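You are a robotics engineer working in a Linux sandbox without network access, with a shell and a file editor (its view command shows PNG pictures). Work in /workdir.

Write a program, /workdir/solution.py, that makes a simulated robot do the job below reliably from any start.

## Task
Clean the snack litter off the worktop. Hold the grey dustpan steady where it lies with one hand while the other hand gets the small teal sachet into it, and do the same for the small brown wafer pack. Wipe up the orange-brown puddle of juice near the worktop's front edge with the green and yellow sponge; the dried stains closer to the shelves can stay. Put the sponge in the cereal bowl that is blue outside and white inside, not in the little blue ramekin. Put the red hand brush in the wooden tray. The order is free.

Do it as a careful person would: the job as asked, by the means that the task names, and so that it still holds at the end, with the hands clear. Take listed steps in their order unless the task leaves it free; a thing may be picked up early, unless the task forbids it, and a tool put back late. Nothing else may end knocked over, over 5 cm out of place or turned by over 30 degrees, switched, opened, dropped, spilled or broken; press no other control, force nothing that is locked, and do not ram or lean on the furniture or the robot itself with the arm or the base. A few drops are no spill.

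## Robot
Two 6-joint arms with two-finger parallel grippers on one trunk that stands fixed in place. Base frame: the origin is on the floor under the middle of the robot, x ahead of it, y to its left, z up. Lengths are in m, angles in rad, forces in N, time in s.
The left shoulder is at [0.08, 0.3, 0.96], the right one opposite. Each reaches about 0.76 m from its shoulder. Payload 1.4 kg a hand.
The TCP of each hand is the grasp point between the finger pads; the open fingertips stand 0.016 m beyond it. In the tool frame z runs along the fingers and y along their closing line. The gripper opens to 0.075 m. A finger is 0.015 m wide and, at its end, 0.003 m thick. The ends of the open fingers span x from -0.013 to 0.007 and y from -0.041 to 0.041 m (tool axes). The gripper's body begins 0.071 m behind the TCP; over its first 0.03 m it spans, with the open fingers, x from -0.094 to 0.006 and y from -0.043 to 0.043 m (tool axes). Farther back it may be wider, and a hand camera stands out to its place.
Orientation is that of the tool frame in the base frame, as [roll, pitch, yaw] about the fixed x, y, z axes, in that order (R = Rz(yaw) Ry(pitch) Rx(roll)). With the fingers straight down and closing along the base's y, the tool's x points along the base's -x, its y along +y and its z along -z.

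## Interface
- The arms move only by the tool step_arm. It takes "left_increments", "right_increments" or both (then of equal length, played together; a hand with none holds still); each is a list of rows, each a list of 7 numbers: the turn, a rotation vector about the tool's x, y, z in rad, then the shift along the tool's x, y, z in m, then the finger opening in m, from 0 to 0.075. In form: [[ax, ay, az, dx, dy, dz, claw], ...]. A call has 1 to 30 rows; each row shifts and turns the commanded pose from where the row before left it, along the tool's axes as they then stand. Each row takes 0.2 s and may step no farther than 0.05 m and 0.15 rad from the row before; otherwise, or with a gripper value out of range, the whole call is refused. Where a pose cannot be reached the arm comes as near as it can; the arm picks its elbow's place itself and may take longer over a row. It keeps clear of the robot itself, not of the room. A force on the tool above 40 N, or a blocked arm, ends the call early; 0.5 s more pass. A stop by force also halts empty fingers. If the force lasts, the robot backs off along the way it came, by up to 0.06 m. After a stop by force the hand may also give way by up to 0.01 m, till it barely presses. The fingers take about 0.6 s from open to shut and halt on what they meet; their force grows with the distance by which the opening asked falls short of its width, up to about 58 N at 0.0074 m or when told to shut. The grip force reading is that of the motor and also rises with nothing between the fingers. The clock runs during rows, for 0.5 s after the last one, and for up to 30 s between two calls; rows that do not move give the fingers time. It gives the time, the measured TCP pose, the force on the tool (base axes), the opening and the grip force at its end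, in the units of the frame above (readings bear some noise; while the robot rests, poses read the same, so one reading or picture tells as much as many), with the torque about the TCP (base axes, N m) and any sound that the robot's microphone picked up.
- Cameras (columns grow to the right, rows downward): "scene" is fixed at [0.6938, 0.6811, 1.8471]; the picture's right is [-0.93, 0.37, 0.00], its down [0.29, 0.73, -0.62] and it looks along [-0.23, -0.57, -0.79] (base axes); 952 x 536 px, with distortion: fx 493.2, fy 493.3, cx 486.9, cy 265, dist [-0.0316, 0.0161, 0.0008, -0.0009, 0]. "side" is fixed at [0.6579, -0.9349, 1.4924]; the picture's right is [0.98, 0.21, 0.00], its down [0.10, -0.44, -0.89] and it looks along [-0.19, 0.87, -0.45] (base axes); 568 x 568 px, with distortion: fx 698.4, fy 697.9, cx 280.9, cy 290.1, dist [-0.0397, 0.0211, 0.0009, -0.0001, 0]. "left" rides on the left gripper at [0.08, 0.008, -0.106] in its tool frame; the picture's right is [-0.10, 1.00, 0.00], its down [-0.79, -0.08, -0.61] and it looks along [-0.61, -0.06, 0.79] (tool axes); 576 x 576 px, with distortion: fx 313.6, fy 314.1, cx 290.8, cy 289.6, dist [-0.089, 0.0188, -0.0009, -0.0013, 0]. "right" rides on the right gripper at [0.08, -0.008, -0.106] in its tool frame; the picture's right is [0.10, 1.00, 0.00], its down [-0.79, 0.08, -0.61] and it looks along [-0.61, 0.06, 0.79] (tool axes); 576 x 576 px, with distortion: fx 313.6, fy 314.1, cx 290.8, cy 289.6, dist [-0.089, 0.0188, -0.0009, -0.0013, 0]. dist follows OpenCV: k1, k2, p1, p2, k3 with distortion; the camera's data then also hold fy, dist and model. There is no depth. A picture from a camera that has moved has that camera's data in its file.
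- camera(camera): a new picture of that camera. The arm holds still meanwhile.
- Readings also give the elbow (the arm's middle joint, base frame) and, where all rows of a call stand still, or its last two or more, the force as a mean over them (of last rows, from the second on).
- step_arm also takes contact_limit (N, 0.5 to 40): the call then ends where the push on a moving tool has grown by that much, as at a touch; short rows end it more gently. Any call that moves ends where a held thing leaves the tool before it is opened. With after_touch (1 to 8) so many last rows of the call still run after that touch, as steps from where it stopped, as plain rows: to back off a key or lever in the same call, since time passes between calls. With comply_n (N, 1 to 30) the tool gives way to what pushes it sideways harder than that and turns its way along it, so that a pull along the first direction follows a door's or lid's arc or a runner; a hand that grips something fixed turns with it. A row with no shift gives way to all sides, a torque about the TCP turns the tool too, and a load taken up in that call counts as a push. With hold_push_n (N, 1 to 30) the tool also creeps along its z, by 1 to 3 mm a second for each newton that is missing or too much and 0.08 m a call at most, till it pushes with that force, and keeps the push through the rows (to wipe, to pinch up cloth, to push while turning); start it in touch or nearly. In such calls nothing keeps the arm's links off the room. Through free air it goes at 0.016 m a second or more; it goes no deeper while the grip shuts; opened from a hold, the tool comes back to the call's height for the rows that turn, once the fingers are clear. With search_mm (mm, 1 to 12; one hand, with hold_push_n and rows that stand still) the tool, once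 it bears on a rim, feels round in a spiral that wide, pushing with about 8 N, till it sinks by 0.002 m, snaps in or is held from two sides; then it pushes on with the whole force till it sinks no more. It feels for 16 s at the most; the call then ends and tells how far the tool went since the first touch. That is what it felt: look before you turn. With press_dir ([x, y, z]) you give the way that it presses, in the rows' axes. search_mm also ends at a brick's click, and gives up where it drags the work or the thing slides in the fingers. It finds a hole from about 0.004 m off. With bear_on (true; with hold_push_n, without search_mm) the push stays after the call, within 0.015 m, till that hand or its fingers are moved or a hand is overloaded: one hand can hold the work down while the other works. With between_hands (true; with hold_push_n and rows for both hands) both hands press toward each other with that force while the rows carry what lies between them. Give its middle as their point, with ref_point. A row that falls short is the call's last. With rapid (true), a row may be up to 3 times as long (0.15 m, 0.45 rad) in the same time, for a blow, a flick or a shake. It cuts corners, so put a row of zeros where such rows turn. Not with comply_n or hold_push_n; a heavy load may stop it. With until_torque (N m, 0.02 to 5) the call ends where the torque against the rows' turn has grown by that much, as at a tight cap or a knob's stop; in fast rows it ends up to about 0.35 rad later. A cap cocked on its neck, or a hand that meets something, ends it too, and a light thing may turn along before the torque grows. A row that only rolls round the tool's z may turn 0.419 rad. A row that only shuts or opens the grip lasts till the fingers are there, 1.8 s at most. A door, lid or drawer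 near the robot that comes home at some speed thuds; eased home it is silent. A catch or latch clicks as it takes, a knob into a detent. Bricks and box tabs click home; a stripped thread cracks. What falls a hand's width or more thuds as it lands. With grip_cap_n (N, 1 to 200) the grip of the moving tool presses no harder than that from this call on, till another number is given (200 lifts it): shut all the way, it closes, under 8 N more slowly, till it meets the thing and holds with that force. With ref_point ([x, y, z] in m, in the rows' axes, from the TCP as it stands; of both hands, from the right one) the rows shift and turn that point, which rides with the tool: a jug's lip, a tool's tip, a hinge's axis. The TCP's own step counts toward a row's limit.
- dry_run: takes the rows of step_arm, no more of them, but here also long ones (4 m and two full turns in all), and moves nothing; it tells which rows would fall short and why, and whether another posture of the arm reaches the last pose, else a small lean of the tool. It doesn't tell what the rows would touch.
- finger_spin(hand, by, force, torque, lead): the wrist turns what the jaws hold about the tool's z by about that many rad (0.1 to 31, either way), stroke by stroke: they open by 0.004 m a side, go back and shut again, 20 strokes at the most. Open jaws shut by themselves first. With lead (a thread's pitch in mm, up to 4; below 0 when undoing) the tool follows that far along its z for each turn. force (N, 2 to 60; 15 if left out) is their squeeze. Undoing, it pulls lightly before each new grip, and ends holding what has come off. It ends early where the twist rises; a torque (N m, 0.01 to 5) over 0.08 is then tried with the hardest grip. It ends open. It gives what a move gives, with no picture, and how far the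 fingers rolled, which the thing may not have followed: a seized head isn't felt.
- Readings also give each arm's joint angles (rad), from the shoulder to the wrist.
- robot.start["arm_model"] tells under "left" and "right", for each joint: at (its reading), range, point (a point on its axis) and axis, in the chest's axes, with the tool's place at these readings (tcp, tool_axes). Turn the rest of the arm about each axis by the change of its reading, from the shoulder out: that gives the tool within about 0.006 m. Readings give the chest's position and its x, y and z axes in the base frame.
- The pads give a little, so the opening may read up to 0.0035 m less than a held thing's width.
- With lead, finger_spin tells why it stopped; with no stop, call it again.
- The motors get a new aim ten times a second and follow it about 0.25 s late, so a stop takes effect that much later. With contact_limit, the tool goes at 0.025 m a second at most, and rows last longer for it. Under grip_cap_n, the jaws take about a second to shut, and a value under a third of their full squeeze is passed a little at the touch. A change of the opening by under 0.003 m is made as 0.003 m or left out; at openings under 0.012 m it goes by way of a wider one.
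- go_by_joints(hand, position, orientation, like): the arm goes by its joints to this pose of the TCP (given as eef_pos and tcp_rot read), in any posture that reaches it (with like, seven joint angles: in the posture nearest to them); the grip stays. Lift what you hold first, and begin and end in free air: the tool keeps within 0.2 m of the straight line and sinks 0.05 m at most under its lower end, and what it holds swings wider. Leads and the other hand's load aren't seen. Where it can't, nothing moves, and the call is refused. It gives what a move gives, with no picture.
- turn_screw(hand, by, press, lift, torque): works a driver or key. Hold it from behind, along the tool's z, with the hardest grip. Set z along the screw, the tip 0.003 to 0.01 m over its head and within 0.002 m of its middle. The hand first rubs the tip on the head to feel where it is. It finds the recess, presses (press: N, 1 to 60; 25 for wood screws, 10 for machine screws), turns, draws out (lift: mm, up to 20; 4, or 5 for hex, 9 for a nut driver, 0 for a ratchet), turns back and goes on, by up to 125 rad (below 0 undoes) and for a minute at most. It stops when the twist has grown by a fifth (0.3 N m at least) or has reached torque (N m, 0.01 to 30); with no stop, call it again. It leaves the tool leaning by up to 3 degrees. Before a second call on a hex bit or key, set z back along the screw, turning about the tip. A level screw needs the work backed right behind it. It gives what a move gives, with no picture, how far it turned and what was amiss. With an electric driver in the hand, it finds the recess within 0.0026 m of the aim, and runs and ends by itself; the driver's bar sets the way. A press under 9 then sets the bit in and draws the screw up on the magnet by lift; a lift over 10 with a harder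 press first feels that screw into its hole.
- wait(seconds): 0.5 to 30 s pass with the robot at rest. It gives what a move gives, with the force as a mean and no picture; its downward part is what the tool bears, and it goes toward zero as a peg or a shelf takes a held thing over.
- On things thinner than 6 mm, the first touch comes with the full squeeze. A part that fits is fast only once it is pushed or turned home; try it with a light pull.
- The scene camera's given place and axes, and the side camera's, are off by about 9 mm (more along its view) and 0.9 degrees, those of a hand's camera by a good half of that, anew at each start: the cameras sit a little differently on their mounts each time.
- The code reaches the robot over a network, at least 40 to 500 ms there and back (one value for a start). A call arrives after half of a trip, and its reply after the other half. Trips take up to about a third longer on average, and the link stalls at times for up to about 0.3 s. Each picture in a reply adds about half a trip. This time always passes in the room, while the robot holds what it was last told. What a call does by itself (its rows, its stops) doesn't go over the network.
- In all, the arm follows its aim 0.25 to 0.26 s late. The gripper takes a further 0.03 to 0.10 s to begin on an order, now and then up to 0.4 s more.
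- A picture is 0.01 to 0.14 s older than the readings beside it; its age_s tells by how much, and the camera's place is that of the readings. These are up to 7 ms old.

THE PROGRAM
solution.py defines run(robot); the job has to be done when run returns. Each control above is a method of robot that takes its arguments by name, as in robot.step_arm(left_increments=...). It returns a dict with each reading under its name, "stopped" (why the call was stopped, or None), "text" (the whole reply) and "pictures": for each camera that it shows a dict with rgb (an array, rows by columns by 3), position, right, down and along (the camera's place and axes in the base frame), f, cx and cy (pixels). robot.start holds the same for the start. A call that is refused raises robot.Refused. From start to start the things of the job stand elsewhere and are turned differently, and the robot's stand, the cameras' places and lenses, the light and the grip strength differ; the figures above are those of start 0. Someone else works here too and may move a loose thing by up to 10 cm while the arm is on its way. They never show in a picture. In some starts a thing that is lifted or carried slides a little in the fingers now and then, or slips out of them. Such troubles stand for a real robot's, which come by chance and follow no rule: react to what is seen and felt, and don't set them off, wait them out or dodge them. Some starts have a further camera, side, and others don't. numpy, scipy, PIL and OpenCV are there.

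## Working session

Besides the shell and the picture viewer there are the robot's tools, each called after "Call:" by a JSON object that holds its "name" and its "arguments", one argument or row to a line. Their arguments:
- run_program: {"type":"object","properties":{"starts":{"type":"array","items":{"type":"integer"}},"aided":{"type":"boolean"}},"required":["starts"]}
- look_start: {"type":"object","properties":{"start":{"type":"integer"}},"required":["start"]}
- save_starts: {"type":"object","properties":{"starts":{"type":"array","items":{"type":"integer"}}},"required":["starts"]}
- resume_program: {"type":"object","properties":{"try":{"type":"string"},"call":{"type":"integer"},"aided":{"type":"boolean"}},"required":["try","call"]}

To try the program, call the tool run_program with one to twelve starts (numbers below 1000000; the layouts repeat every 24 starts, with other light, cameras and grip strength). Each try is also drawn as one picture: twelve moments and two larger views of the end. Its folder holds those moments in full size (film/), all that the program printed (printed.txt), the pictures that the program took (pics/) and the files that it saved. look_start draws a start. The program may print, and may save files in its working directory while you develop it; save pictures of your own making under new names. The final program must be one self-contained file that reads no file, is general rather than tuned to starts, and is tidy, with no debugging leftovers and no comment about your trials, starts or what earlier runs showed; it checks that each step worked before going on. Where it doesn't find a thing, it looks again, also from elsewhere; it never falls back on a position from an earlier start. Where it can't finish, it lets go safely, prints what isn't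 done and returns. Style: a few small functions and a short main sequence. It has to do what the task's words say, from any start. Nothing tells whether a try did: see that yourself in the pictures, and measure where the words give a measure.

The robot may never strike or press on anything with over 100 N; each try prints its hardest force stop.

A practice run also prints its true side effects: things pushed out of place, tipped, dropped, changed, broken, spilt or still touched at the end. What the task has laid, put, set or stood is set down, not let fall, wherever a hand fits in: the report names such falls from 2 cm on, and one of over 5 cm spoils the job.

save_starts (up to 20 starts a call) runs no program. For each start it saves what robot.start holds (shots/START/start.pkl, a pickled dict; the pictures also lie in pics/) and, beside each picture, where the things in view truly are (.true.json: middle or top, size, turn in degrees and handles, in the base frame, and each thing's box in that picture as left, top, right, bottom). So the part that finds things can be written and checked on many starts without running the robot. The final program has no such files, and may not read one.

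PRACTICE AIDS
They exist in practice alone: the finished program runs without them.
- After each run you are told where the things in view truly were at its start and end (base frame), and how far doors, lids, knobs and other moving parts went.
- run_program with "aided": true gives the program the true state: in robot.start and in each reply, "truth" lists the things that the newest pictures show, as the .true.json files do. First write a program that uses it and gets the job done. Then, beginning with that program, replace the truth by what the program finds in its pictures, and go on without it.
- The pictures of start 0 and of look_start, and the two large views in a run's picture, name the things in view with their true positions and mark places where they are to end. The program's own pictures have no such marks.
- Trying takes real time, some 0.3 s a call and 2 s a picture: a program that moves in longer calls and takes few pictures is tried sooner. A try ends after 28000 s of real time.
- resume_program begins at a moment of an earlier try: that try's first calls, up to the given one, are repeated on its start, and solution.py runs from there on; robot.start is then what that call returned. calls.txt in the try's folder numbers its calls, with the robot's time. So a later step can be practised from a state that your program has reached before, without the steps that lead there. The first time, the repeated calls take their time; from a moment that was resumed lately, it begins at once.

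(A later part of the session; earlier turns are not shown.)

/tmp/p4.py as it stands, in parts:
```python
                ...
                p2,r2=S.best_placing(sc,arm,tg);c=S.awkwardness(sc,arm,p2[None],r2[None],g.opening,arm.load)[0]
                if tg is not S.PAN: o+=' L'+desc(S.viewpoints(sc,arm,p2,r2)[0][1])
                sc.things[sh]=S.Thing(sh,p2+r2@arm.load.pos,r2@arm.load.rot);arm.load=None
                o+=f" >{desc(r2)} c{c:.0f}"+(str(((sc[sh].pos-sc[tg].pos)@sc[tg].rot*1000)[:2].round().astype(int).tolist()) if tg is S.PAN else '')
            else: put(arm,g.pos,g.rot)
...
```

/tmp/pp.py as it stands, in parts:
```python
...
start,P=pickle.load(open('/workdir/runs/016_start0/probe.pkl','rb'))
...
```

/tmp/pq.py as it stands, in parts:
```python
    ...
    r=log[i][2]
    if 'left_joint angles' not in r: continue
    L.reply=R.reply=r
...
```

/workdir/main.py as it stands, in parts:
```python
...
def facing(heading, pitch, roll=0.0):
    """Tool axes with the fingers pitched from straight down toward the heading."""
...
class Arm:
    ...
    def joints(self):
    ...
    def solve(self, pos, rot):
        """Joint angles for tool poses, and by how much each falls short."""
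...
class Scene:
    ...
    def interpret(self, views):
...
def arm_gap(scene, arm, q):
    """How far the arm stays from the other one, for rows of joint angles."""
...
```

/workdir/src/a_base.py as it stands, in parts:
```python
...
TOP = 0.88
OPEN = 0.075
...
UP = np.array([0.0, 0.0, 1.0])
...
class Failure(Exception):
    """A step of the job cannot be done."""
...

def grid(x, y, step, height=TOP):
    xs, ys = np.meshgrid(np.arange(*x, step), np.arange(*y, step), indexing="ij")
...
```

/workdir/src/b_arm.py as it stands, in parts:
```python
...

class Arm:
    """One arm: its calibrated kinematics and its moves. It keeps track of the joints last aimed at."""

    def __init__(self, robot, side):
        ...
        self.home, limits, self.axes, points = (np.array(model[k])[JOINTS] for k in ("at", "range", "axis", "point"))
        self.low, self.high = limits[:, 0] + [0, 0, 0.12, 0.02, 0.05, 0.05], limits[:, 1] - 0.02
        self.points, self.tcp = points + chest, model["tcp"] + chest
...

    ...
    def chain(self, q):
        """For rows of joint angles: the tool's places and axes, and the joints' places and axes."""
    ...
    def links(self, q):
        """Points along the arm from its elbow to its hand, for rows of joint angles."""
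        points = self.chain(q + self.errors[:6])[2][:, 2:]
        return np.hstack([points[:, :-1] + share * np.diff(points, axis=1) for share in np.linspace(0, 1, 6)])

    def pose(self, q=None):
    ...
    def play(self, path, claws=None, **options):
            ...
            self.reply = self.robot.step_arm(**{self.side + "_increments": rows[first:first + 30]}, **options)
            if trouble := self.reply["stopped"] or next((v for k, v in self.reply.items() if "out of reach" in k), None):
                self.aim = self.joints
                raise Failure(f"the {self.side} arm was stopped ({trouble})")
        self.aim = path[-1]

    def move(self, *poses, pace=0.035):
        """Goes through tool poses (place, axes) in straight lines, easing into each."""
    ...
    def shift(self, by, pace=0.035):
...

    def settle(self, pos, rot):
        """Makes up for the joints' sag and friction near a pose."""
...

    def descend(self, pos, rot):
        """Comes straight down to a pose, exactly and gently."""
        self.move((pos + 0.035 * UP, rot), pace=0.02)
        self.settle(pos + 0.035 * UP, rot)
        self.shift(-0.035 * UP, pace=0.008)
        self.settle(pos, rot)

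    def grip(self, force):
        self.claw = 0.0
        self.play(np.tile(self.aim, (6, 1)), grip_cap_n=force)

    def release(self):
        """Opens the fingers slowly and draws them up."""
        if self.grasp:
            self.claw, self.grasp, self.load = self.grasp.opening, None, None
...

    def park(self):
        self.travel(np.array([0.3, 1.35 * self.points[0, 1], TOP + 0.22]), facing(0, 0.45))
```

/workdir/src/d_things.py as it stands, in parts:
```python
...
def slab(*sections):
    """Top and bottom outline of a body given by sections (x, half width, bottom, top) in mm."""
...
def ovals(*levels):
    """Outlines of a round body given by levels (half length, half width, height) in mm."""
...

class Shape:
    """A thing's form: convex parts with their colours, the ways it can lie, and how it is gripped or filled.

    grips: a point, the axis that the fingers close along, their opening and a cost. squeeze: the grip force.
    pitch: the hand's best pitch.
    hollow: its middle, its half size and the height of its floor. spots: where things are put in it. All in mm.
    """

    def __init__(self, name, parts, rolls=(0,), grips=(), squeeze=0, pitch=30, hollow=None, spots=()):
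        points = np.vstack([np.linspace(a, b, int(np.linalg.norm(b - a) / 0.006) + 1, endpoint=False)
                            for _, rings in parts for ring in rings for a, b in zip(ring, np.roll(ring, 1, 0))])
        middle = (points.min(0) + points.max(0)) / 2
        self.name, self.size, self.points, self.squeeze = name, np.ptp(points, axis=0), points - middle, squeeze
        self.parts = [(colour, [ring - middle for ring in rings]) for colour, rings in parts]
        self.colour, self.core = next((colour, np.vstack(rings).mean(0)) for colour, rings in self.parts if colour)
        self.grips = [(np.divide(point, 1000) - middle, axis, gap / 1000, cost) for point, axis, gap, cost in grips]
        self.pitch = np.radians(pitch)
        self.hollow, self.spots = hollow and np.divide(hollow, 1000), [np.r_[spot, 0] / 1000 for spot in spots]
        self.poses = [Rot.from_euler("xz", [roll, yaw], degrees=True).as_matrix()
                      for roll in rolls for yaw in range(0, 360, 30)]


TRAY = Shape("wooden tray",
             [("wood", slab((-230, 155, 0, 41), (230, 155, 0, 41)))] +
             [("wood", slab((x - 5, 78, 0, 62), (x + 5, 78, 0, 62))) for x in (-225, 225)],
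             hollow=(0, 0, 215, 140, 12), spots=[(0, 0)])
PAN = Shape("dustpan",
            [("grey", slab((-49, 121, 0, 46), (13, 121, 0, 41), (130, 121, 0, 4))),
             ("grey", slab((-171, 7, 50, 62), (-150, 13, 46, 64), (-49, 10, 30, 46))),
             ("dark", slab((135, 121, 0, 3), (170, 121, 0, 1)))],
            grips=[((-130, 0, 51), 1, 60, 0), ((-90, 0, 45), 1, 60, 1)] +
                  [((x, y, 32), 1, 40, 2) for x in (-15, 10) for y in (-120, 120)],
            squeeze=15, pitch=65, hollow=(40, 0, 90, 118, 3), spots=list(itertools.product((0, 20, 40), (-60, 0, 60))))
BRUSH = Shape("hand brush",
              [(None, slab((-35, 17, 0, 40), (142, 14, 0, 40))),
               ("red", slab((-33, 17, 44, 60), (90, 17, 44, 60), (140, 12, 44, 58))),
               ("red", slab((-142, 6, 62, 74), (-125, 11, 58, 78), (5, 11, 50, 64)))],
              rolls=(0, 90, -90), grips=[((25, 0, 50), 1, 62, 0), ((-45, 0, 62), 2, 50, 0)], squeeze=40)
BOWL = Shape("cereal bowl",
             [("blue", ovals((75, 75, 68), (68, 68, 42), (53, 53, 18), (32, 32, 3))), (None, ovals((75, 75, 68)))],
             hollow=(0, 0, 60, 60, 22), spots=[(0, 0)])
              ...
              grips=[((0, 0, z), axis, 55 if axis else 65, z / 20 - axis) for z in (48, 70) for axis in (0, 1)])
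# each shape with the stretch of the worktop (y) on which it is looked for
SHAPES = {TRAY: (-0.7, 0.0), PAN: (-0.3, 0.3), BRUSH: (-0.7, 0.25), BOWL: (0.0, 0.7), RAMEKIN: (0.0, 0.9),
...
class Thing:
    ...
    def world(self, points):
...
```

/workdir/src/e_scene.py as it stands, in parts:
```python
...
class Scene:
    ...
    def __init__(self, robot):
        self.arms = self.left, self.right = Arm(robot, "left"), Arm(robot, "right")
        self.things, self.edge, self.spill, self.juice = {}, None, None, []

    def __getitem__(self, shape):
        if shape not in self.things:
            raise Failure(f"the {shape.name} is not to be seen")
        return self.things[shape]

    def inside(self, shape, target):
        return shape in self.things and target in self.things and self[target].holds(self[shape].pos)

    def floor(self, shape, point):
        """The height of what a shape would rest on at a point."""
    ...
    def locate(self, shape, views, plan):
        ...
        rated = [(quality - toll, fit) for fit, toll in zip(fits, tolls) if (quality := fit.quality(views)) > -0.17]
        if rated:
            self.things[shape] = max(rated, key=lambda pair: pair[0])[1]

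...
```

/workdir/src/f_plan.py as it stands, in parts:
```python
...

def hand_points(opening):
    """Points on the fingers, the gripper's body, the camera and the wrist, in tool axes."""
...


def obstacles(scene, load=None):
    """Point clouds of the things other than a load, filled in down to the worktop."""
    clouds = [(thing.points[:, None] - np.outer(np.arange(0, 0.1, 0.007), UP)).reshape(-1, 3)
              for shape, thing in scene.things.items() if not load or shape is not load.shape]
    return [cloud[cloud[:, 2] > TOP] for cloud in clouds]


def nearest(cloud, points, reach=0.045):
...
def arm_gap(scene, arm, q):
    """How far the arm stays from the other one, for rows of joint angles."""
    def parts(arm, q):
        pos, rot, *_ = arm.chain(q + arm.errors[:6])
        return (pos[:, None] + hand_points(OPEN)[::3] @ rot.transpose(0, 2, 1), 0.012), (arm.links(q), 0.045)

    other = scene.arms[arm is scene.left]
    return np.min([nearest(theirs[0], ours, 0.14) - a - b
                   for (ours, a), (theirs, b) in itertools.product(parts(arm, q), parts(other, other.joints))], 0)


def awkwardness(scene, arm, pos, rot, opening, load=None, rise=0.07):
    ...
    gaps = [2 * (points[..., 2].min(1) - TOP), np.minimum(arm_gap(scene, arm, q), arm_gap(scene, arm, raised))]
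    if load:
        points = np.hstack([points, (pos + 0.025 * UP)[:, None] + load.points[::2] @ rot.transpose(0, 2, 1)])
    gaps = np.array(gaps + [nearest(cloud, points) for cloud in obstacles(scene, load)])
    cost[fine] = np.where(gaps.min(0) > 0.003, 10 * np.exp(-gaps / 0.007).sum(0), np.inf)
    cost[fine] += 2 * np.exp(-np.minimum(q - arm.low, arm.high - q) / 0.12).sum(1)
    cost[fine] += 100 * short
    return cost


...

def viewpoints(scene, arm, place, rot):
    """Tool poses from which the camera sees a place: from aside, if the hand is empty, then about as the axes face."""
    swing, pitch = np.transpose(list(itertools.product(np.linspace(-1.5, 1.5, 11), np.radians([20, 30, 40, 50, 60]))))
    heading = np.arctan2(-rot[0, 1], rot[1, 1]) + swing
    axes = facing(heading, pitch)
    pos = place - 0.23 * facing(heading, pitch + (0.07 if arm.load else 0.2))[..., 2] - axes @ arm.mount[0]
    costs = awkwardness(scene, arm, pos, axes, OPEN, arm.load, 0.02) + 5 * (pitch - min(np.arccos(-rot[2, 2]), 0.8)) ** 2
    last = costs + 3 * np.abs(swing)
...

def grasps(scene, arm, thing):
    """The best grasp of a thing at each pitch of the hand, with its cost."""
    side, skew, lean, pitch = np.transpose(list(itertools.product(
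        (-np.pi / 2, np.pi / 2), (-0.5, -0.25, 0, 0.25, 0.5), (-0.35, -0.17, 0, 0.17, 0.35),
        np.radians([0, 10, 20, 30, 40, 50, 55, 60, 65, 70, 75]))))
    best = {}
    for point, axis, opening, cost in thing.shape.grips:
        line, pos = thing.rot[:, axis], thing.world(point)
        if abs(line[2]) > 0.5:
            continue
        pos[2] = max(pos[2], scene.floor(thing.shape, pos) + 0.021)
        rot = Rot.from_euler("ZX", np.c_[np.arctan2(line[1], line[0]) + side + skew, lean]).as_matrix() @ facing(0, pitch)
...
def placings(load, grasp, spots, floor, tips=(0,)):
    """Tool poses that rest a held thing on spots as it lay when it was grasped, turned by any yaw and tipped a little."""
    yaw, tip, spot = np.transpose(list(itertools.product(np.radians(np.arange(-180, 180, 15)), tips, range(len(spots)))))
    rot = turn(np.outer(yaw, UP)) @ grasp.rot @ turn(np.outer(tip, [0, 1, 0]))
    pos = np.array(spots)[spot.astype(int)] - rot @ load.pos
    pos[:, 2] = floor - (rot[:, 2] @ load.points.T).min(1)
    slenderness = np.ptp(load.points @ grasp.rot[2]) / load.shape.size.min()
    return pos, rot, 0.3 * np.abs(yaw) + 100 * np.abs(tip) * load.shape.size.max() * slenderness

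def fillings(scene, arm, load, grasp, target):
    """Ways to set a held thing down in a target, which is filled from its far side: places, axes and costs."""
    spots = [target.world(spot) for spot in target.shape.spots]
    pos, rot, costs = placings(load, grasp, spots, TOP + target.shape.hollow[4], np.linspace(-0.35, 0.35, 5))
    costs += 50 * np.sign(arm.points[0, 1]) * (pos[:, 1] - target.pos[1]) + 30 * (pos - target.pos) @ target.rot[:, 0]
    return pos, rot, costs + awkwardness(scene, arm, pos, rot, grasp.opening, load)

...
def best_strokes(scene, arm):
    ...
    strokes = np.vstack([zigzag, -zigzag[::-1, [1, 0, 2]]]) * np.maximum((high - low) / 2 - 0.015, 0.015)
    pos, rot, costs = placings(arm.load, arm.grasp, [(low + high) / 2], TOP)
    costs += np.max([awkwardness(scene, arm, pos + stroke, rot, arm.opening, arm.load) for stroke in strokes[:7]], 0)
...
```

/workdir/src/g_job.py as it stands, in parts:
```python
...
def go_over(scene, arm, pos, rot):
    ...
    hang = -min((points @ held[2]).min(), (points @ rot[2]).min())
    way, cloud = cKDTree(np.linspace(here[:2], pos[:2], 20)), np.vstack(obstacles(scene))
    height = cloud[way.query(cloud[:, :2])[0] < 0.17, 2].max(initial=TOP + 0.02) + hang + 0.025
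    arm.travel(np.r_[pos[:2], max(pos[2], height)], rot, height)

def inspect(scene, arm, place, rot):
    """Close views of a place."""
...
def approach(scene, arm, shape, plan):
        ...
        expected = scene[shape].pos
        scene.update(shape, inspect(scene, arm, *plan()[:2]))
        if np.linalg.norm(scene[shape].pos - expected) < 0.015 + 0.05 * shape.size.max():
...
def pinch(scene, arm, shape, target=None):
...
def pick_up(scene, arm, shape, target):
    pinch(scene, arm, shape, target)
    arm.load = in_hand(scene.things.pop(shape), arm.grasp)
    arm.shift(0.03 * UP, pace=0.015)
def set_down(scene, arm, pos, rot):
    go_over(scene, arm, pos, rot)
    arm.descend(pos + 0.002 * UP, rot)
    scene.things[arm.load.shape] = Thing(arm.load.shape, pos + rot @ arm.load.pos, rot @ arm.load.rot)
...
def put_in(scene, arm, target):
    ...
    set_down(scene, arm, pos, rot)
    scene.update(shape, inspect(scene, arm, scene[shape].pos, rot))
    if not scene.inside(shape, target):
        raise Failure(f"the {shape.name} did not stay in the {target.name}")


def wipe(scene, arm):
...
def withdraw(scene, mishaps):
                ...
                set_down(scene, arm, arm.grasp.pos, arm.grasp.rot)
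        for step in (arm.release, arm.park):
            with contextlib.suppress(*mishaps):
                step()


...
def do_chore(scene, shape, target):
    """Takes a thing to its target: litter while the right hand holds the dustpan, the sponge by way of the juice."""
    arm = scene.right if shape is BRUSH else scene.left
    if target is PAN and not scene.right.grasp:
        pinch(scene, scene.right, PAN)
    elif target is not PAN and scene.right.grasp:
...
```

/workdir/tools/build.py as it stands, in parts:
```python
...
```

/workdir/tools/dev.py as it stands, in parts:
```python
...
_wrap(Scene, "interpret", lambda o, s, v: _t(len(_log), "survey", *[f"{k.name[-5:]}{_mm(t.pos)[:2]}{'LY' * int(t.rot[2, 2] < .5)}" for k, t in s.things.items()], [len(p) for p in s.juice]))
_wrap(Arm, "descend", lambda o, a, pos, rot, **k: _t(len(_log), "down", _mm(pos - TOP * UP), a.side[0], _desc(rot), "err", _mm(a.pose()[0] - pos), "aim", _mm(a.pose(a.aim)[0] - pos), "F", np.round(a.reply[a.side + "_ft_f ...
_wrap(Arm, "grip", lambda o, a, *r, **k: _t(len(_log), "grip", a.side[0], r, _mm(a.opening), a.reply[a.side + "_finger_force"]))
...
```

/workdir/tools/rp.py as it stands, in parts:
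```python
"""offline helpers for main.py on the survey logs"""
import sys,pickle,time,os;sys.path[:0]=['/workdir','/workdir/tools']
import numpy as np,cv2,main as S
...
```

```bash
cd /workdir && cp -r src src_014 && python3 - <<'E'
import re
def sub(f,a,b):
    s=open(f).read();assert s.count(a)==1,(f,a,s.count(a));open(f,'w').write(s.replace(a,b))
B='src/b_arm.py'
sub(B,"[0, 0, 0.12, 0.02, 0.05, 0.05]","[0, 0, 0.25, 0.02, 0.05, 0.05]")
sub(B,'''            if trouble := self.reply["stopped"] or next((v for k, v in self.reply.items() if "out of reach" in k), None):
                self.aim = self.joints
''','''            trouble = self.reply["stopped"] or next((v for k, v in self.reply.items() if "out of reach" in k), None)
            if trouble:
                self.aim, self.load = self.joints, None if "left the tool" in trouble else self.load
''')
s=open(B).read();a=s.index("    def settle(");b=s.index("    def grip(")
s=s[:a]+'''    def descend(self, pos, rot):
        """Comes down to a pose in ever smaller steps, each making up for the sag and friction seen after the last."""
        aim, axes = pos, rot
        for step, height in enumerate((0.045, 0.025, 0.01, 0, 0)):
            self.move((aim + height * UP, axes), pace=0.01 if step else 0.025)
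            at, held = self.pose()
            miss = pos + height * UP - at
            if step and np.linalg.norm(miss) > 0.025:
                raise Failure(f"the {self.side} hand is held up on its way down")
            if not height and miss[2] > -0.0015:
                return
            aim, axes = aim + (miss if height else miss * UP), axes if step else rot @ held.T @ rot

'''+s[b:]
s=s.replace('''    def park(self):
''','''    def back_off(self):
        self.shift([-0.03, 0.1 * self.points[0, 1], 0.02])

    def park(self):
''')
s=s.replace('''        """Points along the arm from its elbow to its hand, for rows of joint angles."""
        points = self.chain(q + self.errors[:6])[2][:, 2:]
        return np.hstack([points[:, :-1] + share * np.diff(points, axis=1) for share in np.linspace(0, 1, 6)])
''','''        """For rows of joint angles: points along the elbow, the forearm and wrist, and the hand, with their radii."""
        pos, rot, points, _ = self.chain(q + self.errors[:6])
        rods = points[:, 1:-1, None] + np.linspace(0, 1, 7)[:, None] * np.diff(points[:, 1:, None], axis=1)
        return ((np.hstack([rods[:, 0], rods[:, 1, :3]]), 0.09), (rods[:, 1:].reshape(len(pos), -1, 3), 0.045),
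                (pos[:, None] + hand_points(OPEN)[::3] @ rot.transpose(0, 2, 1), 0.012))
''')
open(B,'w').write(s)
F='src/f_plan.py'
s=open(F).read();a=s.index("def hand_points");b=s.index("def obstacles");hp=s[a:b];s=s[:a]+s[b:];open(F,'w').write(s)
sub(B,"class Arm:",hp+"class Arm:")
sub(F,'''    def parts(arm, q):
        pos, rot, *_ = arm.chain(q + arm.errors[:6])
        return (pos[:, None] + hand_points(OPEN)[::3] @ rot.transpose(0, 2, 1), 0.012), (arm.links(q), 0.045)

    other = scene.arms[arm is scene.left]
    return np.min([nearest(theirs[0], ours, 0.14) - a - b
                   for (ours, a), (theirs, b) in itertools.product(parts(arm, q), parts(other, other.joints))], 0)
''','''    other = scene.arms[arm is scene.left]
    return np.min([nearest(theirs[0], ours, a + b + 0.045) - a - b
                   for (ours, a), (theirs, b) in itertools.product(arm.links(q), other.links(other.joints))], 0)
''')
sub(F,'''def obstacles(scene, load=None):
    """Point clouds of the things other than a load, filled in down to the worktop."""
    clouds = [(thing.points[:, None] - np.outer(np.arange(0, 0.1, 0.007), UP)).reshape(-1, 3)
              for shape, thing in scene.things.items() if not load or shape is not load.shape]
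    return [cloud[cloud[:, 2] > TOP] for cloud in clouds]
''','''def solid(thing):
    """A thing's point cloud, filled in down to the worktop."""
    cloud = (thing.points[:, None] - np.outer(np.arange(0, 0.1, 0.007), UP)).reshape(-1, 3)
    return cloud[cloud[:, 2] > TOP]
''')
sub(F,'''    if load:
        points = np.hstack([points, (pos + 0.025 * UP)[:, None] + load.points[::2] @ rot.transpose(0, 2, 1)])
    gaps = np.array(gaps + [nearest(cloud, points) for cloud in obstacles(scene, load)])
    cost[fine] = np.where(gaps.min(0) > 0.003, 10 * np.exp(-gaps / 0.007).sum(0), np.inf)
    cost[fine] += 2 * np.exp(-np.minimum(q - arm.low, arm.high - q) / 0.12).sum(1)
    cost[fine] += 100 * short
    return cost
''','''    carried = pos[:, None] + (load.points[::2] if load else np.zeros((0, 3))) @ rot.transpose(0, 2, 1)
    gaps = np.array(gaps + [nearest(solid(thing), np.hstack([points, carried + 0.025 * UP * bool(shape.spots)]))
                            for shape, thing in scene.things.items() if not load or shape is not load.shape])
    cost[fine] = np.where(gaps.min(0) > 0.003, 10 * np.exp(-gaps / 0.007).sum(0), np.inf)
    cost[fine] += 2 * np.exp(-np.minimum(q - arm.low, arm.high - q) / 0.12).sum(1)
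    cost[fine] += 6 * np.exp((arm.low[2] - q[:, 2]) / 0.25) + 100 * short
    return cost
''')
sub(F,'''def viewpoints(scene, arm, place, rot):
    """Tool poses from which the camera sees a place: from aside, if the hand is empty, then about as the axes face."""
    swing, pitch = np.transpose(list(itertools.product(np.linspace(-1.5, 1.5, 11), np.radians([20, 30, 40, 50, 60]))))
''','''def viewpoints(scene, arm, place, rot, slant):
    """Tool poses from which the camera sees a place: from aside, if the hand is empty, then about as the axes face."""
    swing, pitch = combinations(np.linspace(-1.5, 1.5, 11), np.radians([20, 30, 40, 50, 60]))
''')
sub(F,"5 * (pitch - min(np.arccos(-rot[2, 2]), 0.8)) ** 2","15 * (pitch - slant) ** 2")
sub(F,'''    side, skew, lean, pitch = np.transpose(list(itertools.product(
        (-np.pi / 2, np.pi / 2), (-0.5, -0.25, 0, 0.25, 0.5), (-0.35, -0.17, 0, 0.17, 0.35),
        np.radians([0, 10, 20, 30, 40, 50, 55, 60, 65, 70, 75]))))
    best = {}
    for point, axis, opening, cost in thing.shape.grips:
        line, pos = thing.rot[:, axis], thing.world(point)
        if abs(line[2]) > 0.5:
            continue
''','''    side, skew, lean, pitch = combinations((-np.pi / 2, np.pi / 2), np.linspace(-0.5, 0.5, 5), np.linspace(-0.35, 0.35, 5),
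                                           np.radians([0, 10, 20, 30, 40, 50, 55, 60, 65, 70, 75]))
    best = {}
    for point, axis, opening, cost in thing.shape.grips[int(thing.rot[2, 2] < 0.5)]:
        line, pos = thing.rot[:, axis], thing.world(point)
''')
sub(F,"np.transpose(list(itertools.product(np.radians(np.arange(-180, 180, 15)), tips, range(len(spots)))))","combinations(np.radians(np.arange(-180, 180, 15)), tips, range(len(spots)))")
sub(F,'''    spots = [target.world(spot) for spot in target.shape.spots]
    pos, rot, costs = placings(load, grasp, spots, TOP + target.shape.hollow[4], np.linspace(-0.35, 0.35, 5))
    costs += 50 * np.sign(arm.points[0, 1]) * (pos[:, 1] - target.pos[1]) + 30 * (pos - target.pos) @ target.rot[:, 0]
''','''    spots = [(target.world(spot), cost) for spot, cost in target.shape.spots]
    pos, rot, costs = placings(load, grasp, spots, TOP + target.shape.hollow[4], np.linspace(-0.35, 0.35, 5))
    costs += 50 * (pos[:, 1] - target.pos[1]) * (target.shape is PAN)
''')
sub(F,"    pos = np.array(spots)[spot.astype(int)] - rot @ load.pos\n","    places, costs = (np.array(column)[spot.astype(int)] for column in zip(*spots))\n    pos = places - rot @ load.pos\n")
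sub(F,"return pos, rot, 0.3 * np.abs(yaw)","return pos, rot, costs + 0.3 * np.abs(yaw)")
sub(F,"[(low + high) / 2], TOP)","[((low + high) / 2, 0)], TOP)")
sub(F,"which is filled from its far side:","the dustpan being filled from its far side:")
A='src/a_base.py'
sub(A,"def grid(",'''def combinations(*choices):
    """One array for each list of choices; together they run through every combination."""
    return np.transpose(list(itertools.product(*choices)))


def grid(''')
D='src/d_things.py'
s=open(D).read();a=s.index("class Shape:");b=s.index("# each shape with")
s=s[:a]+'''class Shape:
    """A thing's form: convex parts with their colours, the ways it can lie, and how it is viewed, gripped or filled.

    upright, lying: its grips, each a point, the axis that the fingers close along, their opening and a cost.
    squeeze: the grip force. pitch, slant: the hand's best pitch for gripping it and for viewing it.
    hollow: its middle, its half size and the height of its floor. spots: where things are put in it, and a cost.
    Lengths are given in mm and angles in degrees.
    """

    def __init__(self, name, parts, rolls=(0,), upright=(), lying=(), squeeze=0, pitch=30, slant=33, hollow=(), spots=()):
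        points = np.vstack([np.linspace(a, b, int(np.linalg.norm(b - a) / 0.006) + 1, endpoint=False)
                            for _, rings in parts for ring in rings for a, b in zip(ring, np.roll(ring, 1, 0))])
        middle = (points.min(0) + points.max(0)) / 2
        self.name, self.size, self.points, self.squeeze = name, np.ptp(points, axis=0), points - middle, squeeze
        self.parts = [(colour, [ring - middle for ring in rings]) for colour, rings in parts]
        self.colour, self.core = next((colour, np.vstack(rings).mean(0)) for colour, rings in self.parts if colour)
        self.grips = [[(np.divide(point, 1000) - middle, axis, gap / 1000, cost) for point, axis, gap, cost in grips]
                      for grips in (upright, lying)]
        self.pitch, self.slant, self.hollow = np.radians(pitch), np.radians(slant), np.divide(hollow, 1000)
        self.spots = [(np.array([x, y, 0]) / 1000, cost) for x, y, cost in spots]
        self.poses = [Rot.from_euler("xz", [roll, yaw], degrees=True).as_matrix()
                      for roll in rolls for yaw in range(0, 360, 30)]


def pinches(*heights):
    """Grips on a standing pouch: best high up, on its faces and from a wide opening."""
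    return [((0, 0, z), axis, gap, cost + (max(heights) - z) / 8) for z in heights
            for axis, gap, cost in ((1, 55, 0), (1, 40, 1), (0, 62, 2))]


TRAY = Shape("wooden tray",
             [("wood", slab((-230, 155, 0, 41), (230, 155, 0, 41)))] +
             [("wood", slab((x - 5, 78, 0, 62), (x + 5, 78, 0, 62))) for x in (-225, 225)],
             hollow=(0, 0, 215, 140, 10),
             spots=[(x, y, np.hypot(x, y) / 60) for x in (-40, 0, 40) for y in (-50, 0, 50)])
PAN = Shape("dustpan",
            [("grey", slab((-49, 121, 0, 46), (13, 121, 0, 41), (130, 121, 0, 4))),
             ("grey", slab((-171, 7, 50, 62), (-150, 13, 46, 64), (-49, 10, 30, 46))),
             ("dark", slab((135, 121, 0, 3), (170, 121, 0, 1)))],
            upright=[((-130, 0, 51), 1, 60, 0), ((-90, 0, 45), 1, 60, 1)] +
                    [((x, y, 32), 1, 40, 2) for x in (-15, 10) for y in (-120, 120)],
            squeeze=15, pitch=65, hollow=(28, 0, 77, 118, 3),
            spots=[(x, y, x / 20) for x in (0, 20, 40) for y in (-45, 0, 55)])
BRUSH = Shape("hand brush",
              [(None, slab((-35, 17, 0, 40), (142, 14, 0, 40))),
               ("red", slab((-33, 17, 44, 60), (90, 17, 44, 60), (140, 12, 44, 58))),
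               ("red", slab((-142, 6, 62, 74), (-125, 11, 58, 78), (5, 11, 50, 64)))],
              rolls=(0, 90, -90), upright=[((25, 0, 50), 1, 62, 0)], lying=[((-45, 0, 62), 2, 50, 0)], squeeze=60)
BOWL = Shape("cereal bowl",
             [("blue", ovals((75, 75, 68), (68, 68, 42), (53, 53, 18), (32, 32, 3))), (None, ovals((75, 75, 68)))],
             slant=58, hollow=(0, 0, 60, 60, 22), spots=[(0, 0, 0)])
RAMEKIN = Shape("ramekin", [("cobalt", ovals((44, 44, 46), (42, 42, 0))), (None, ovals((44, 44, 46)))])
SPONGE = Shape("sponge", [("sponge", slab((-46, 28, 0, 31), (-42, 31, 0, 31), (42, 31, 0, 31), (46, 28, 0, 31)))],
               rolls=(0, 90), upright=[((0, 0, 23), 1, 75, 0)], lying=[((0, 0, 16), 2, 65, 0)], squeeze=12)
SACHET = Shape("teal sachet", [(None, ovals((15, 8, 30), (14, 9, 0))), ("teal", ovals((16, 1, 66), (15, 8, 30)))],
               rolls=(0, 90), upright=pinches(48, 32), lying=[((0, 0, 24), 0, 60, 0)], squeeze=4, slant=42)
WAFER = Shape("wafer pack", [("brown", ovals((18, 1, 94), (17, 11, 45), (15, 12, 0)))],
              rolls=(0, 90), upright=pinches(74, 58), lying=[((0, 0, 35), 0, 62, 0)], squeeze=4, slant=42)
'''+s[b:]
open(D,'w').write(s)
E_='src/e_scene.py'
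sub(E_,"self.things, self.edge, self.spill, self.juice = {}, None, None, []","self.things, self.stowed, self.edge, self.spill, self.juice = {}, set(), None, None, []")
sub(E_,'''        if rated:
''','''        if shape in self.stowed:
            rated.append((-0.17, last))
        if rated:
''')
G='src/g_job.py'
sub(G,"np.vstack(obstacles(scene))","np.vstack([thing.points for thing in scene.things.values()])")
sub(G,"+ hang + 0.025","+ hang + 0.035")
sub(G,'''def inspect(scene, arm, place, rot):''','''def inspect(scene, arm, place, rot, slant=0.6):''')
sub(G,"viewpoints(scene, arm, place, rot):","viewpoints(scene, arm, place, rot, slant):")
sub(G,"inspect(scene, arm, *plan()[:2]))","inspect(scene, arm, *plan()[:2], shape.slant))")
sub(G,"inspect(scene, arm, scene[shape].pos, rot))","inspect(scene, arm, scene[shape].pos, rot, shape.slant))")
sub(G,'''        raise Failure(f"the {shape.name} did not stay in the {target.name}")
''','''        raise Failure(f"the {shape.name} did not stay in the {target.name}")
    scene.stowed.add(shape)
''')
sub(G,'''    pinch(scene, arm, shape, target)
    arm.load''','''    scene.stowed.discard(shape)
    pinch(scene, arm, shape, target)
    arm.load''')
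sub(G,"pos + 0.002 * UP","pos + 0.003 * UP")
sub(G,'''        for step in (arm.release, arm.park):
            with contextlib.suppress(*mishaps):
                step()
''','''        for steps in ((arm.release, arm.park), (arm.back_off, arm.park)):
            with contextlib.suppress(*mishaps):
                for step in steps:
                    step()
                break
''')
sub(G,'''    arm = scene.right if shape is BRUSH else scene.left
''','''    arm = scene.right if shape is BRUSH else scene.left
    scene.require(shape, target)
''')
sub(E_,'''    def __getitem__(self, shape):
        if shape not in self.things:
            raise Failure(f"the {shape.name} is not to be seen")
        return self.things[shape]
''','''    def __getitem__(self, shape):
        self.require(shape)
        return self.things[shape]

    def require(self, *shapes):
        for shape in shapes:
            if shape not in self.things:
                raise Failure(f"the {shape.name} is not to be seen")
''')
E
sed -i "s/S.viewpoints(sc,arm,p2,r2)/S.viewpoints(sc,arm,p2,r2,tg.slant)/; s/c{c:.0f}\"$/c{c:.0f} e{arm.solve(g.pos,g.rot)[0][0,2]*10:.0f}\"/; s/ if tg is S.PAN else '')/ if tg is not S.BOWL else '')/" /tmp/p4.py; python3 tools/build.py; export OMP_NUM_THREADS=1; (time python3 /tmp/p4.py 0 1 3 >/tmp/a1 2>&1) 2>&1 | grep real & python3 /tmp/p4.py 4 8 2 > /tmp/a2 2>&1; wait; cat /tmp/a1 /tmp/a2
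```

```text
real	0m51.143s
0|rush p30h-5 o62 z50 c5 e16 Lp40h-5 >p30h-5 c0[0, 0]|tpan p60h-0 o60 z51 c1 e18|chet p50h-84 o55 z48 c1 e17 >p50h-54 c3[0, 0]|pack p70h-2 o62 z74 c2 e9 >p70h-92 c3[0, -45]|onge p40h-45 o75 z23 c5 e16 Wp40h-45 Lp60h-15 >p50h-15 c3
1|rush p30h-2 o62 z50 c5 e14 Lp40h-2 >p30h-2 c0[-40, 0]|tpan p60h-1 o60 z51 c1 e18|chet p40h-50 o55 z48 c1 e14 >p40h-50 c0[20, 55]|pack p70h-17 o55 z74 c3 e7 >p70h-92 c8[0, -45]|onge p40h-30 o75 z23 c5 e20 Wp40h-30 Lp60h15 >p60h15 c3
3|rush p40h4 o62 z50 c5 e15 Lp40h4 >p40h4 c0[0, 0]|tpan p60h-5 o60 z51 c1 e23|chet p50h18 o40 z48 c6 e12 >p50h-57 c3[0, 0]|pack p70h21 o55 z74 c1 e11 >p70h-84 c2[20, -45]|onge p30h-36 o75 z23 c6 e18 Wp30h-6 Lp60h-21 >p30h-21 c2
4|rush p30h-1 o62 z50 c3 e15 Lp40h-1 >p30h-1 c0[40, 0]|tpan p60h2 o60 z51 c1 e17|chet p60h-36 o55 z48 c1 e19 >p60h-36 c2[20, 55]|pack p65h21 o55 z74 c1 e12 >p65h-54 c8[0, 55]|onge p40h67 o75 z23 c6 e12 Wp40h52 Lp60h7 >p60h7 c3
8|rush p30h-0 o62 z50 c4 e12 Lp50h-0 >p30h-0 c3[-40, 50]|tpan p50h-2 o40 z32 c1 e11|chet p55h-40 o55 z48 c1 e19 >p55h-25 c1[0, -45]|pack p55h-35 o55 z74 c3 e11 >p55h-35 c2[40, -45]|onge p40h106 o75 z23 c8 e11 Wp40h46 Lp60h1 >p40h1 c4
2|rush p30h5 o62 z50 c4 e12 Lp40h5 >p30h5 c0[0, 0]|tpan p60h-1 o60 z51 c1 e21|chet p60h-83 o55 z48 c1 e15 >p60h-98 c3[0, -45]|pack p40h13 o55 z74 c1 e17 >p40h-62 c1[0, 0]|onge p40h99 o75 z23 c5 e19 Wp40h54 Lp60h24 >p40h24 c3
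```

```bash
cd /workdir && export OMP_NUM_THREADS=1; python3 /tmp/pp.py | head -3; python3 /tmp/pq.py | sed -n 3p | cut -c1-20; cat > /tmp/p6.py <<'E'
import sys;sys.path[:0]=['/workdir/tools']
from rp import *
np.set_printoptions(precision=0)
def put(a,pos,rot): a.reply=dict(a.reply);a.reply[a.side+'_joint angles']=np.insert(a.solve(pos,rot)[0][0],2,0)
for s in map(int,sys.argv[1:]):
    sc,views,T=get(s);sc.interpret(views);L,R=sc.arms;P=sc[S.PAN];print(s,P.pos*1000)
    for name,pt,p in (('h130',0,60),('h90',1,60),('wall',2,50)):
        put(R,P.world(S.PAN.grips[0][pt][0]),S.facing(0,np.radians(p)))
        o=[]
        for y in (55,0,-45):
            pos=np.tile(P.world(np.array([.02,y/1000,0])),(6,1));pos[:,2]=.935;rot=S.facing(np.radians([0,-20,-40,-60,-80,-100]),np.radians(55))
            q,m=L.solve(pos,rot);q2,_=L.solve(pos+.07*S.UP,rot);g=np.minimum(S.arm_gap(sc,L,q),S.arm_gap(sc,L,q2));o.append(np.where(m<.001,np.minimum(g*1000,45),np.nan))
        print(' ',name,*o)
E
python3 /tmp/p6.py 4 0
```

```text
150 60
bound [-0.052 -0.043 -0.033 -0.023 -0.017 -0.013  0.001]
free [-0.053 -0.045 -0.022 -0.017 -0.003  0.029    nan]
157 [-0.016] [0.97  
4 [668. -22. 912.]
  h130 [nan  6. nan nan nan nan] [nan nan nan nan nan nan] [nan nan nan nan nan nan]
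  h90 [ nan -15.  nan  nan  nan  nan] [nan nan nan nan nan nan] [nan nan nan nan nan nan]
  wall [nan 27. nan nan nan nan] [nan nan nan nan nan nan] [nan nan nan nan nan nan]
0 [547.  45. 912.]
  h130 [-19.   5.  29.  35.  45.  nan] [-14. -19.   8.  27.  24.  nan] [-38. -15. -15.   0.  -6.  nan]
  h90 [-23. -15.  -2.  -1.  17.  nan] [-28. -19. -15.   2.   6.  nan] [-35. -32. -19.  -8. -12.  nan]
  wall [17. 25. 39. 45. 45. nan] [-17. -16. -11.  -5.   7.  nan] [-39. -18. -20. -20. -18.  nan]
numpy/lib/_function_base_impl.py:4671: RuntimeWarning: invalid value encountered in subtract
  diff_b_a = subtract(b, a)
```

```bash
cd /workdir && python3 - <<'E'
def sub(f,a,b):
    s=open(f).read();assert s.count(a)==1,(f,a,s.count(a));open(f,'w').write(s.replace(a,b))
sub('src/d_things.py',"spots=[(x, y, x / 20) for x in (0, 20, 40) for y in (-45, 0, 55)])","spots=[(x, y, abs(x) / 20 + y / 30 + (y > 60)) for x in (-5, 15, 40) for y in (-45, 0, 40, 75)])")
sub('src/f_plan.py',"    costs += 50 * (pos[:, 1] - target.pos[1]) * (target.shape is PAN)\n","")
sub('src/d_things.py',"abs(x) / 20 + y / 30 + (y > 60)","abs(x) / 20 + (y > 60)")
sub('src/f_plan.py',"    return pos, rot, costs + awkwardness(scene, arm, pos, rot, grasp.opening, load)","    costs += 40 * (pos[:, 1] - target.pos[1]) * (target.shape is PAN)\n    return pos, rot, costs + awkwardness(scene, arm, pos, rot, grasp.opening, load)")
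sub('tools/dev.py','''"F", np.round''','''f"e{a.joints[2]:.2f}", "F", np.round''')
E
python3 tools/build.py tools/dev.py
```

```text
(no output)
```

Call:
{"name": "run_program", "arguments": {
  "starts": [24,25,27,28,30,32]
}}

```text
start 24: the program ran to its end; ended at 340 s after 171 calls; force stops 0; side effects: none; picture: runs/018_start24/film.png
truly, at the start (base frame, m): dustpan middle [0.542, 0.05, 0.912], turned 0.0 degrees; mint sachet middle [0.44, 0.212, 0.913], turned -101.0 degrees; wafer pack middle [0.757, 0.257, 0.927], turned -99.0 degrees; sponge middle [0.457, 0.441, 0.896]; cereal bowl middle [0.648, 0.385, 0.914], turned -84.0 degrees; hand brush middle [0.507, -0.133, 0.919], turned 176.0 degrees; wooden tray middle [0.585, -0.33, 0.911], turned 0.0 degrees; flour scoop middle [0.48, -0.6, 0.901], turned -70.0 degrees; kitchen scale tare button middle [0.664, 0.535, 0.899], slid to -0.0 (shut 0.0, open 0.002)
truly, at the end (base frame, m): dustpan middle [0.543, 0.049, 0.912], turned 0.0 degrees; mint sachet middle [0.564, 0.092, 0.916]; wafer pack middle [0.563, 0.012, 0.929]; sponge middle [0.656, 0.384, 0.922], turned 166.0 degrees; cereal bowl middle [0.648, 0.385, 0.914], turned -84.0 degrees; hand brush middle [0.582, -0.33, 0.928], turned 175.0 degrees; wooden tray middle [0.585, -0.33, 0.911], turned 0.0 degrees; flour scoop middle [0.48, -0.6, 0.901], turned -70.0 degrees; kitchen scale tare button middle [0.664, 0.535, 0.899], slid to -0.0 (shut 0.0, open 0.002)
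truly, parts that move: kitchen scale tare button slides from 0 (shut) to 2 (open) mm: -0 at the start, -0 to -0 on the way, -0 at the end; dial turns from 0 (shut) to 355 (open) degrees: 0 at the start, 0 to 0 on the way, 0 at the end; middle pantry counter cupboard door turns from 0 (shut) to 94 (open) degrees: 0 at the start, 0 to 0 on the way, 0 at the end

start 25: the program ran to its end; ended at 557 s after 269 calls; force stops 0; side effects: none; picture: runs/018_start25/film.png
truly, at the start (base frame, m): dustpan middle [0.542, 0.05, 0.912], turned 0.0 degrees; mint sachet middle [0.544, 0.303, 0.913], turned -40.0 degrees; wafer pack middle [0.762, 0.218, 0.927], turned 119.0 degrees; sponge middle [0.404, 0.453, 0.896]; cereal bowl middle [0.693, 0.386, 0.914], turned -171.0 degrees; hand brush middle [0.479, -0.125, 0.919], turned 0.0 degrees; wooden tray middle [0.585, -0.33, 0.911], turned 0.0 degrees; flour scoop middle [0.48, -0.6, 0.901], turned -70.0 degrees; kitchen scale tare button middle [0.664, 0.535, 0.899], slid to -0.0 (shut 0.0, open 0.002)
truly, at the end (base frame, m): dustpan middle [0.545, 0.047, 0.912], turned 1.0 degrees; mint sachet middle [0.559, 0.096, 0.916]; wafer pack middle [0.519, 0.044, 0.893]; sponge middle [0.703, 0.389, 0.923], turned 1.0 degrees; cereal bowl middle [0.693, 0.386, 0.914], turned -171.0 degrees; hand brush middle [0.542, -0.333, 0.928], turned 0.0 degrees; wooden tray middle [0.585, -0.33, 0.911], turned 0.0 degrees; flour scoop middle [0.48, -0.6, 0.901], turned -70.0 degrees; kitchen scale tare button middle [0.664, 0.535, 0.899], slid to -0.0 (shut 0.0, open 0.002); jar lid middle [0.7, -0.58, 0.972], turned -90.0 degrees
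truly, parts that move: kitchen scale tare button slides from 0 (shut) to 2 (open) mm: -0 at the start, -0 to -0 on the way, -0 at the end; dial turns from 0 (shut) to 355 (open) degrees: 0 at the start, 0 to 0 on the way, 0 at the end; left pantry counter cupboard door turns from 0 (shut) to 94 (open) degrees: 0 at the start, 0 to 0 on the way, 0 at the end; middle pantry counter cupboard door turns from 0 (shut) to 94 (open) degrees: 0 at the start, 0 to 0 on the way, 0 at the end
  FAIL 91 descend the left hand is held up on its way down
  STOP 92 stopped in row 30 (left hand): the arm was blocked; the commanded pose is now th
  FAIL 139 descend the left hand is held up on its way down
205 see sponge MOVED [737, 365, 918] d [21, -1] y-1 q0.52/0.71 
239 see wafer pack MOVED [527, 7, 930] d [-15, 20] y58 q-0.29/-0.06

start 27: the program ran to its end; ended at 671 s after 325 calls; force stops 0; side effects: none; picture: runs/018_start27/film.png
truly, at the start (base frame, m): dustpan middle [0.504, -0.09, 0.912], turned -3.0 degrees; mint sachet middle [0.592, 0.133, 0.913], turned -158.0 degrees; wafer pack middle [0.669, 0.138, 0.927], turned 52.0 degrees; sponge middle [0.427, 0.41, 0.896]; cereal bowl middle [0.55, 0.24, 0.914], turned -90.0 degrees; hand brush middle [0.604, -0.278, 0.919], turned -173.0 degrees; wooden tray middle [0.535, -0.48, 0.911], turned 0.0 degrees; kitchen scale tare button middle [0.614, 0.385, 0.899], slid to -0.0 (shut 0.0, open 0.002); flour scoop middle [0.43, -0.75, 0.901], turned -70.0 degrees; ramekin middle [0.47, 0.61, 0.903], turned -90.0 degrees; kitchen scale middle [0.7, 0.44, 0.889], turned -90.0 degrees
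truly, at the end (base frame, m): dustpan middle [0.505, -0.094, 0.912], turned -3.0 degrees; mint sachet middle [0.566, -0.061, 0.89]; wafer pack middle [0.494, -0.14, 0.929]; sponge middle [0.556, 0.24, 0.921], turned -4.0 degrees; cereal bowl middle [0.55, 0.24, 0.914], turned -90.0 degrees; hand brush middle [0.547, -0.533, 0.907], turned -169.0 degrees; wooden tray middle [0.535, -0.48, 0.911], turned 0.0 degrees; ramekin middle [0.47, 0.61, 0.903], turned -90.0 degrees; kitchen scale tare button middle [0.614, 0.385, 0.899], slid to -0.0 (shut 0.0, open 0.002); flour scoop middle [0.43, -0.75, 0.901], turned -70.0 degrees; ramekin middle [0.6, 0.62, 0.903], turned -90.0 degrees
truly, parts that move: kitchen scale tare button slides from 0 (shut) to 2 (open) mm: -0 at the start, -0 to -0 on the way, -0 at the end; nut mill crank turns from 0 (shut) to 360 (open) degrees: 0 at the start, 0 to 0 on the way, 0 at the end; dial turns from 0 (shut) to 355 (open) degrees: 0 at the start, 0 to 0 on the way, 0 at the end; top right pantry counter drawer slides from 0 (shut) to 705 (open) mm: 0 at the start, 0 to 0 on the way, 0 at the end; second right pantry counter drawer slides from 0 (shut) to 705 (open) mm: 0 at the start, 0 to 0 on the way, 0 at the end; middle pantry counter cupboard door turns from 0 (shut) to 94 (open) degrees: 0 at the start, 0 to 0 on the way, 0 at the end; left pantry counter cupboard door turns from 0 (shut) to 94 (open) degrees: 0 at the start, 0 to 0 on the way, 0 at the end
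51 see hand brush MOVED [536, -552, 907] d [4, -60] y12 q-0.22/0.13 LY
  FAIL 72 do_chore the fingers closed beside the teal sachet
  FAIL 115 do_chore there is no room to grip the teal sachet
179 see wafer pack MOVED [488, -165, 930] d [-9, -18] y-6 q-0.12/0.24 
  FAIL 231 do_chore there is no room to grip the teal sachet

start 28: the program ran to its end; ended at 335 s after 175 calls; force stops 0; side effects: none; picture: runs/018_start28/film.png
truly, at the start (base frame, m): dustpan middle [0.652, -0.005, 0.912], turned 3.0 degrees; mint sachet middle [0.56, 0.222, 0.913], turned 117.0 degrees; wafer pack middle [0.655, 0.198, 0.927], turned -137.0 degrees; sponge middle [0.536, 0.37, 0.896]; cereal bowl middle [0.687, 0.346, 0.914], turned 8.0 degrees; hand brush middle [0.479, -0.175, 0.919], turned 0.0 degrees; wooden tray middle [0.585, -0.38, 0.911], turned 0.0 degrees; flour scoop middle [0.48, -0.65, 0.901], turned -70.0 degrees
truly, at the end (base frame, m): dustpan middle [0.653, -0.008, 0.912], turned 3.0 degrees; mint sachet middle [0.677, 0.027, 0.916]; wafer pack middle [0.697, 0.075, 0.93]; sponge middle [0.698, 0.348, 0.924], turned -172.0 degrees; cereal bowl middle [0.687, 0.346, 0.914], turned 8.0 degrees; hand brush middle [0.547, -0.386, 0.928], turned 0.0 degrees; wooden tray middle [0.585, -0.38, 0.911], turned 0.0 degrees; flour scoop middle [0.48, -0.65, 0.901], turned -70.0 degrees; ramekin middle [0.52, 0.71, 0.903], turned -90.0 degrees; kitchen scale tare button middle [0.664, 0.485, 0.899], slid to -0.0 (shut 0.0, open 0.002)
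truly, parts that move: kitchen scale tare button slides from 0 (shut) to 2 (open) mm: -0 at the start, -0 to -0 on the way, -0 at the end; dial turns from 0 (shut) to 355 (open) degrees: 0 at the start, 0 to 0 on the way, 0 at the end

start 30: the program ran to its end; ended at 336 s after 170 calls; force stops 0; side effects: none; picture: runs/018_start30/film.png
truly, at the start (base frame, m): dustpan middle [0.542, 0.05, 0.912], turned 0.0 degrees; mint sachet middle [0.504, 0.239, 0.913], turned -66.0 degrees; wafer pack middle [0.586, 0.228, 0.927], turned 138.0 degrees; sponge middle [0.418, 0.432, 0.896]; cereal bowl middle [0.712, 0.342, 0.914], turned -178.0 degrees; hand brush middle [0.479, -0.125, 0.919], turned 0.0 degrees; wooden tray middle [0.585, -0.33, 0.911], turned 0.0 degrees; flour scoop middle [0.48, -0.6, 0.901], turned -70.0 degrees
truly, at the end (base frame, m): dustpan middle [0.543, 0.046, 0.912], turned 0.0 degrees; mint sachet middle [0.561, 0.095, 0.916]; wafer pack middle [0.539, 0.002, 0.929]; sponge middle [0.722, 0.344, 0.923], turned -170.0 degrees; cereal bowl middle [0.712, 0.342, 0.914], turned -178.0 degrees; hand brush middle [0.543, -0.387, 0.907], turned -2.0 degrees; wooden tray middle [0.585, -0.33, 0.911], turned 0.0 degrees; flour scoop middle [0.48, -0.6, 0.901], turned -70.0 degrees; kitchen scale tare button middle [0.664, 0.535, 0.899], slid to -0.0 (shut 0.0, open 0.002)
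truly, parts that move: kitchen scale tare button slides from 0 (shut) to 2 (open) mm: -0 at the start, -0 to -0 on the way, -0 at the end; dial turns from 0 (shut) to 355 (open) degrees: 0 at the start, 0 to 0 on the way, 0 at the end; left pantry counter cupboard door turns from 0 (shut) to 94 (open) degrees: 0 at the start, 0 to 0 on the way, 0 at the end
50 see hand brush MOVED [551, -401, 907] d [-4, -60] y-4 q-0.13/0.26 LY

start 32: the program ran to its end; ended at 719 s after 344 calls; force stops 0; side effects: none; picture: runs/018_start32/film.png
truly, at the start (base frame, m): dustpan middle [0.65, 0.014, 0.912], turned 179.0 degrees; mint sachet middle [0.544, 0.175, 0.913], turned -42.0 degrees; wafer pack middle [0.658, 0.226, 0.927], turned -36.0 degrees; sponge middle [0.483, 0.44, 0.896]; cereal bowl middle [0.65, 0.34, 0.914], turned -90.0 degrees; hand brush middle [0.529, -0.175, 0.919], turned 0.0 degrees; wooden tray middle [0.635, -0.38, 0.911], turned 0.0 degrees; flour scoop middle [0.53, -0.65, 0.901], turned -70.0 degrees; kitchen scale tare button middle [0.714, 0.485, 0.899], slid to -0.0 (shut 0.0, open 0.002)
truly, at the end (base frame, m): dustpan middle [0.656, -0.015, 0.912], turned 177.0 degrees; mint sachet middle [0.544, 0.175, 0.913], turned -42.0 degrees; wafer pack middle [0.648, 0.032, 0.929]; sponge middle [0.654, 0.341, 0.921], turned -179.0 degrees; cereal bowl middle [0.648, 0.34, 0.914], turned -90.0 degrees; hand brush middle [0.641, -0.324, 0.928], turned 1.0 degrees; wooden tray middle [0.635, -0.38, 0.911], turned 0.0 degrees; flour scoop middle [0.53, -0.65, 0.901], turned -70.0 degrees
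truly, parts that move: kitchen scale tare button slides from 0 (shut) to 2 (open) mm: -0 at the start, -0 to -0 on the way, -0 at the end; top right pantry counter drawer slides from 0 (shut) to 705 (open) mm: 0 at the start, 0 to 0 on the way, 0 at the end; dial turns from 0 (shut) to 355 (open) degrees: 0 at the start, 0 to 0 on the way, 0 at the end; second right pantry counter drawer slides from 0 (shut) to 705 (open) mm: 0 at the start, 0 to 0 on the way, 0 at the end; left pantry counter cupboard door turns from 0 (shut) to 94 (open) degrees: 0 at the start, 0 to 0 on the way, 0 at the end; middle pantry counter cupboard door turns from 0 (shut) to 94 (open) degrees: 0 at the start, 0 to 0 on the way, 0 at the end
52 see hand brush MOVED [639, -331, 929] d [45, 5] y1 q0.28/0.47 
56 see dustpan MOVED [654, 26, 912] d [-2, 20] y1 q0.39/0.48 
  FAIL 61 descend the right hand is held up on its way down
  FAIL 99 do_chore the fingers closed beside the dustpan
  STOP 152 stopped in row 7 (left hand): the held thing left the tool; the commanded pose 
  FAIL 152 do_chore the left arm was stopped (stopped in row 7 (left hand): the held thing
  FAIL 269 do_chore there is no room to grip the teal sachet
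  FAIL 314 do_chore there is no room to grip the teal sachet
```

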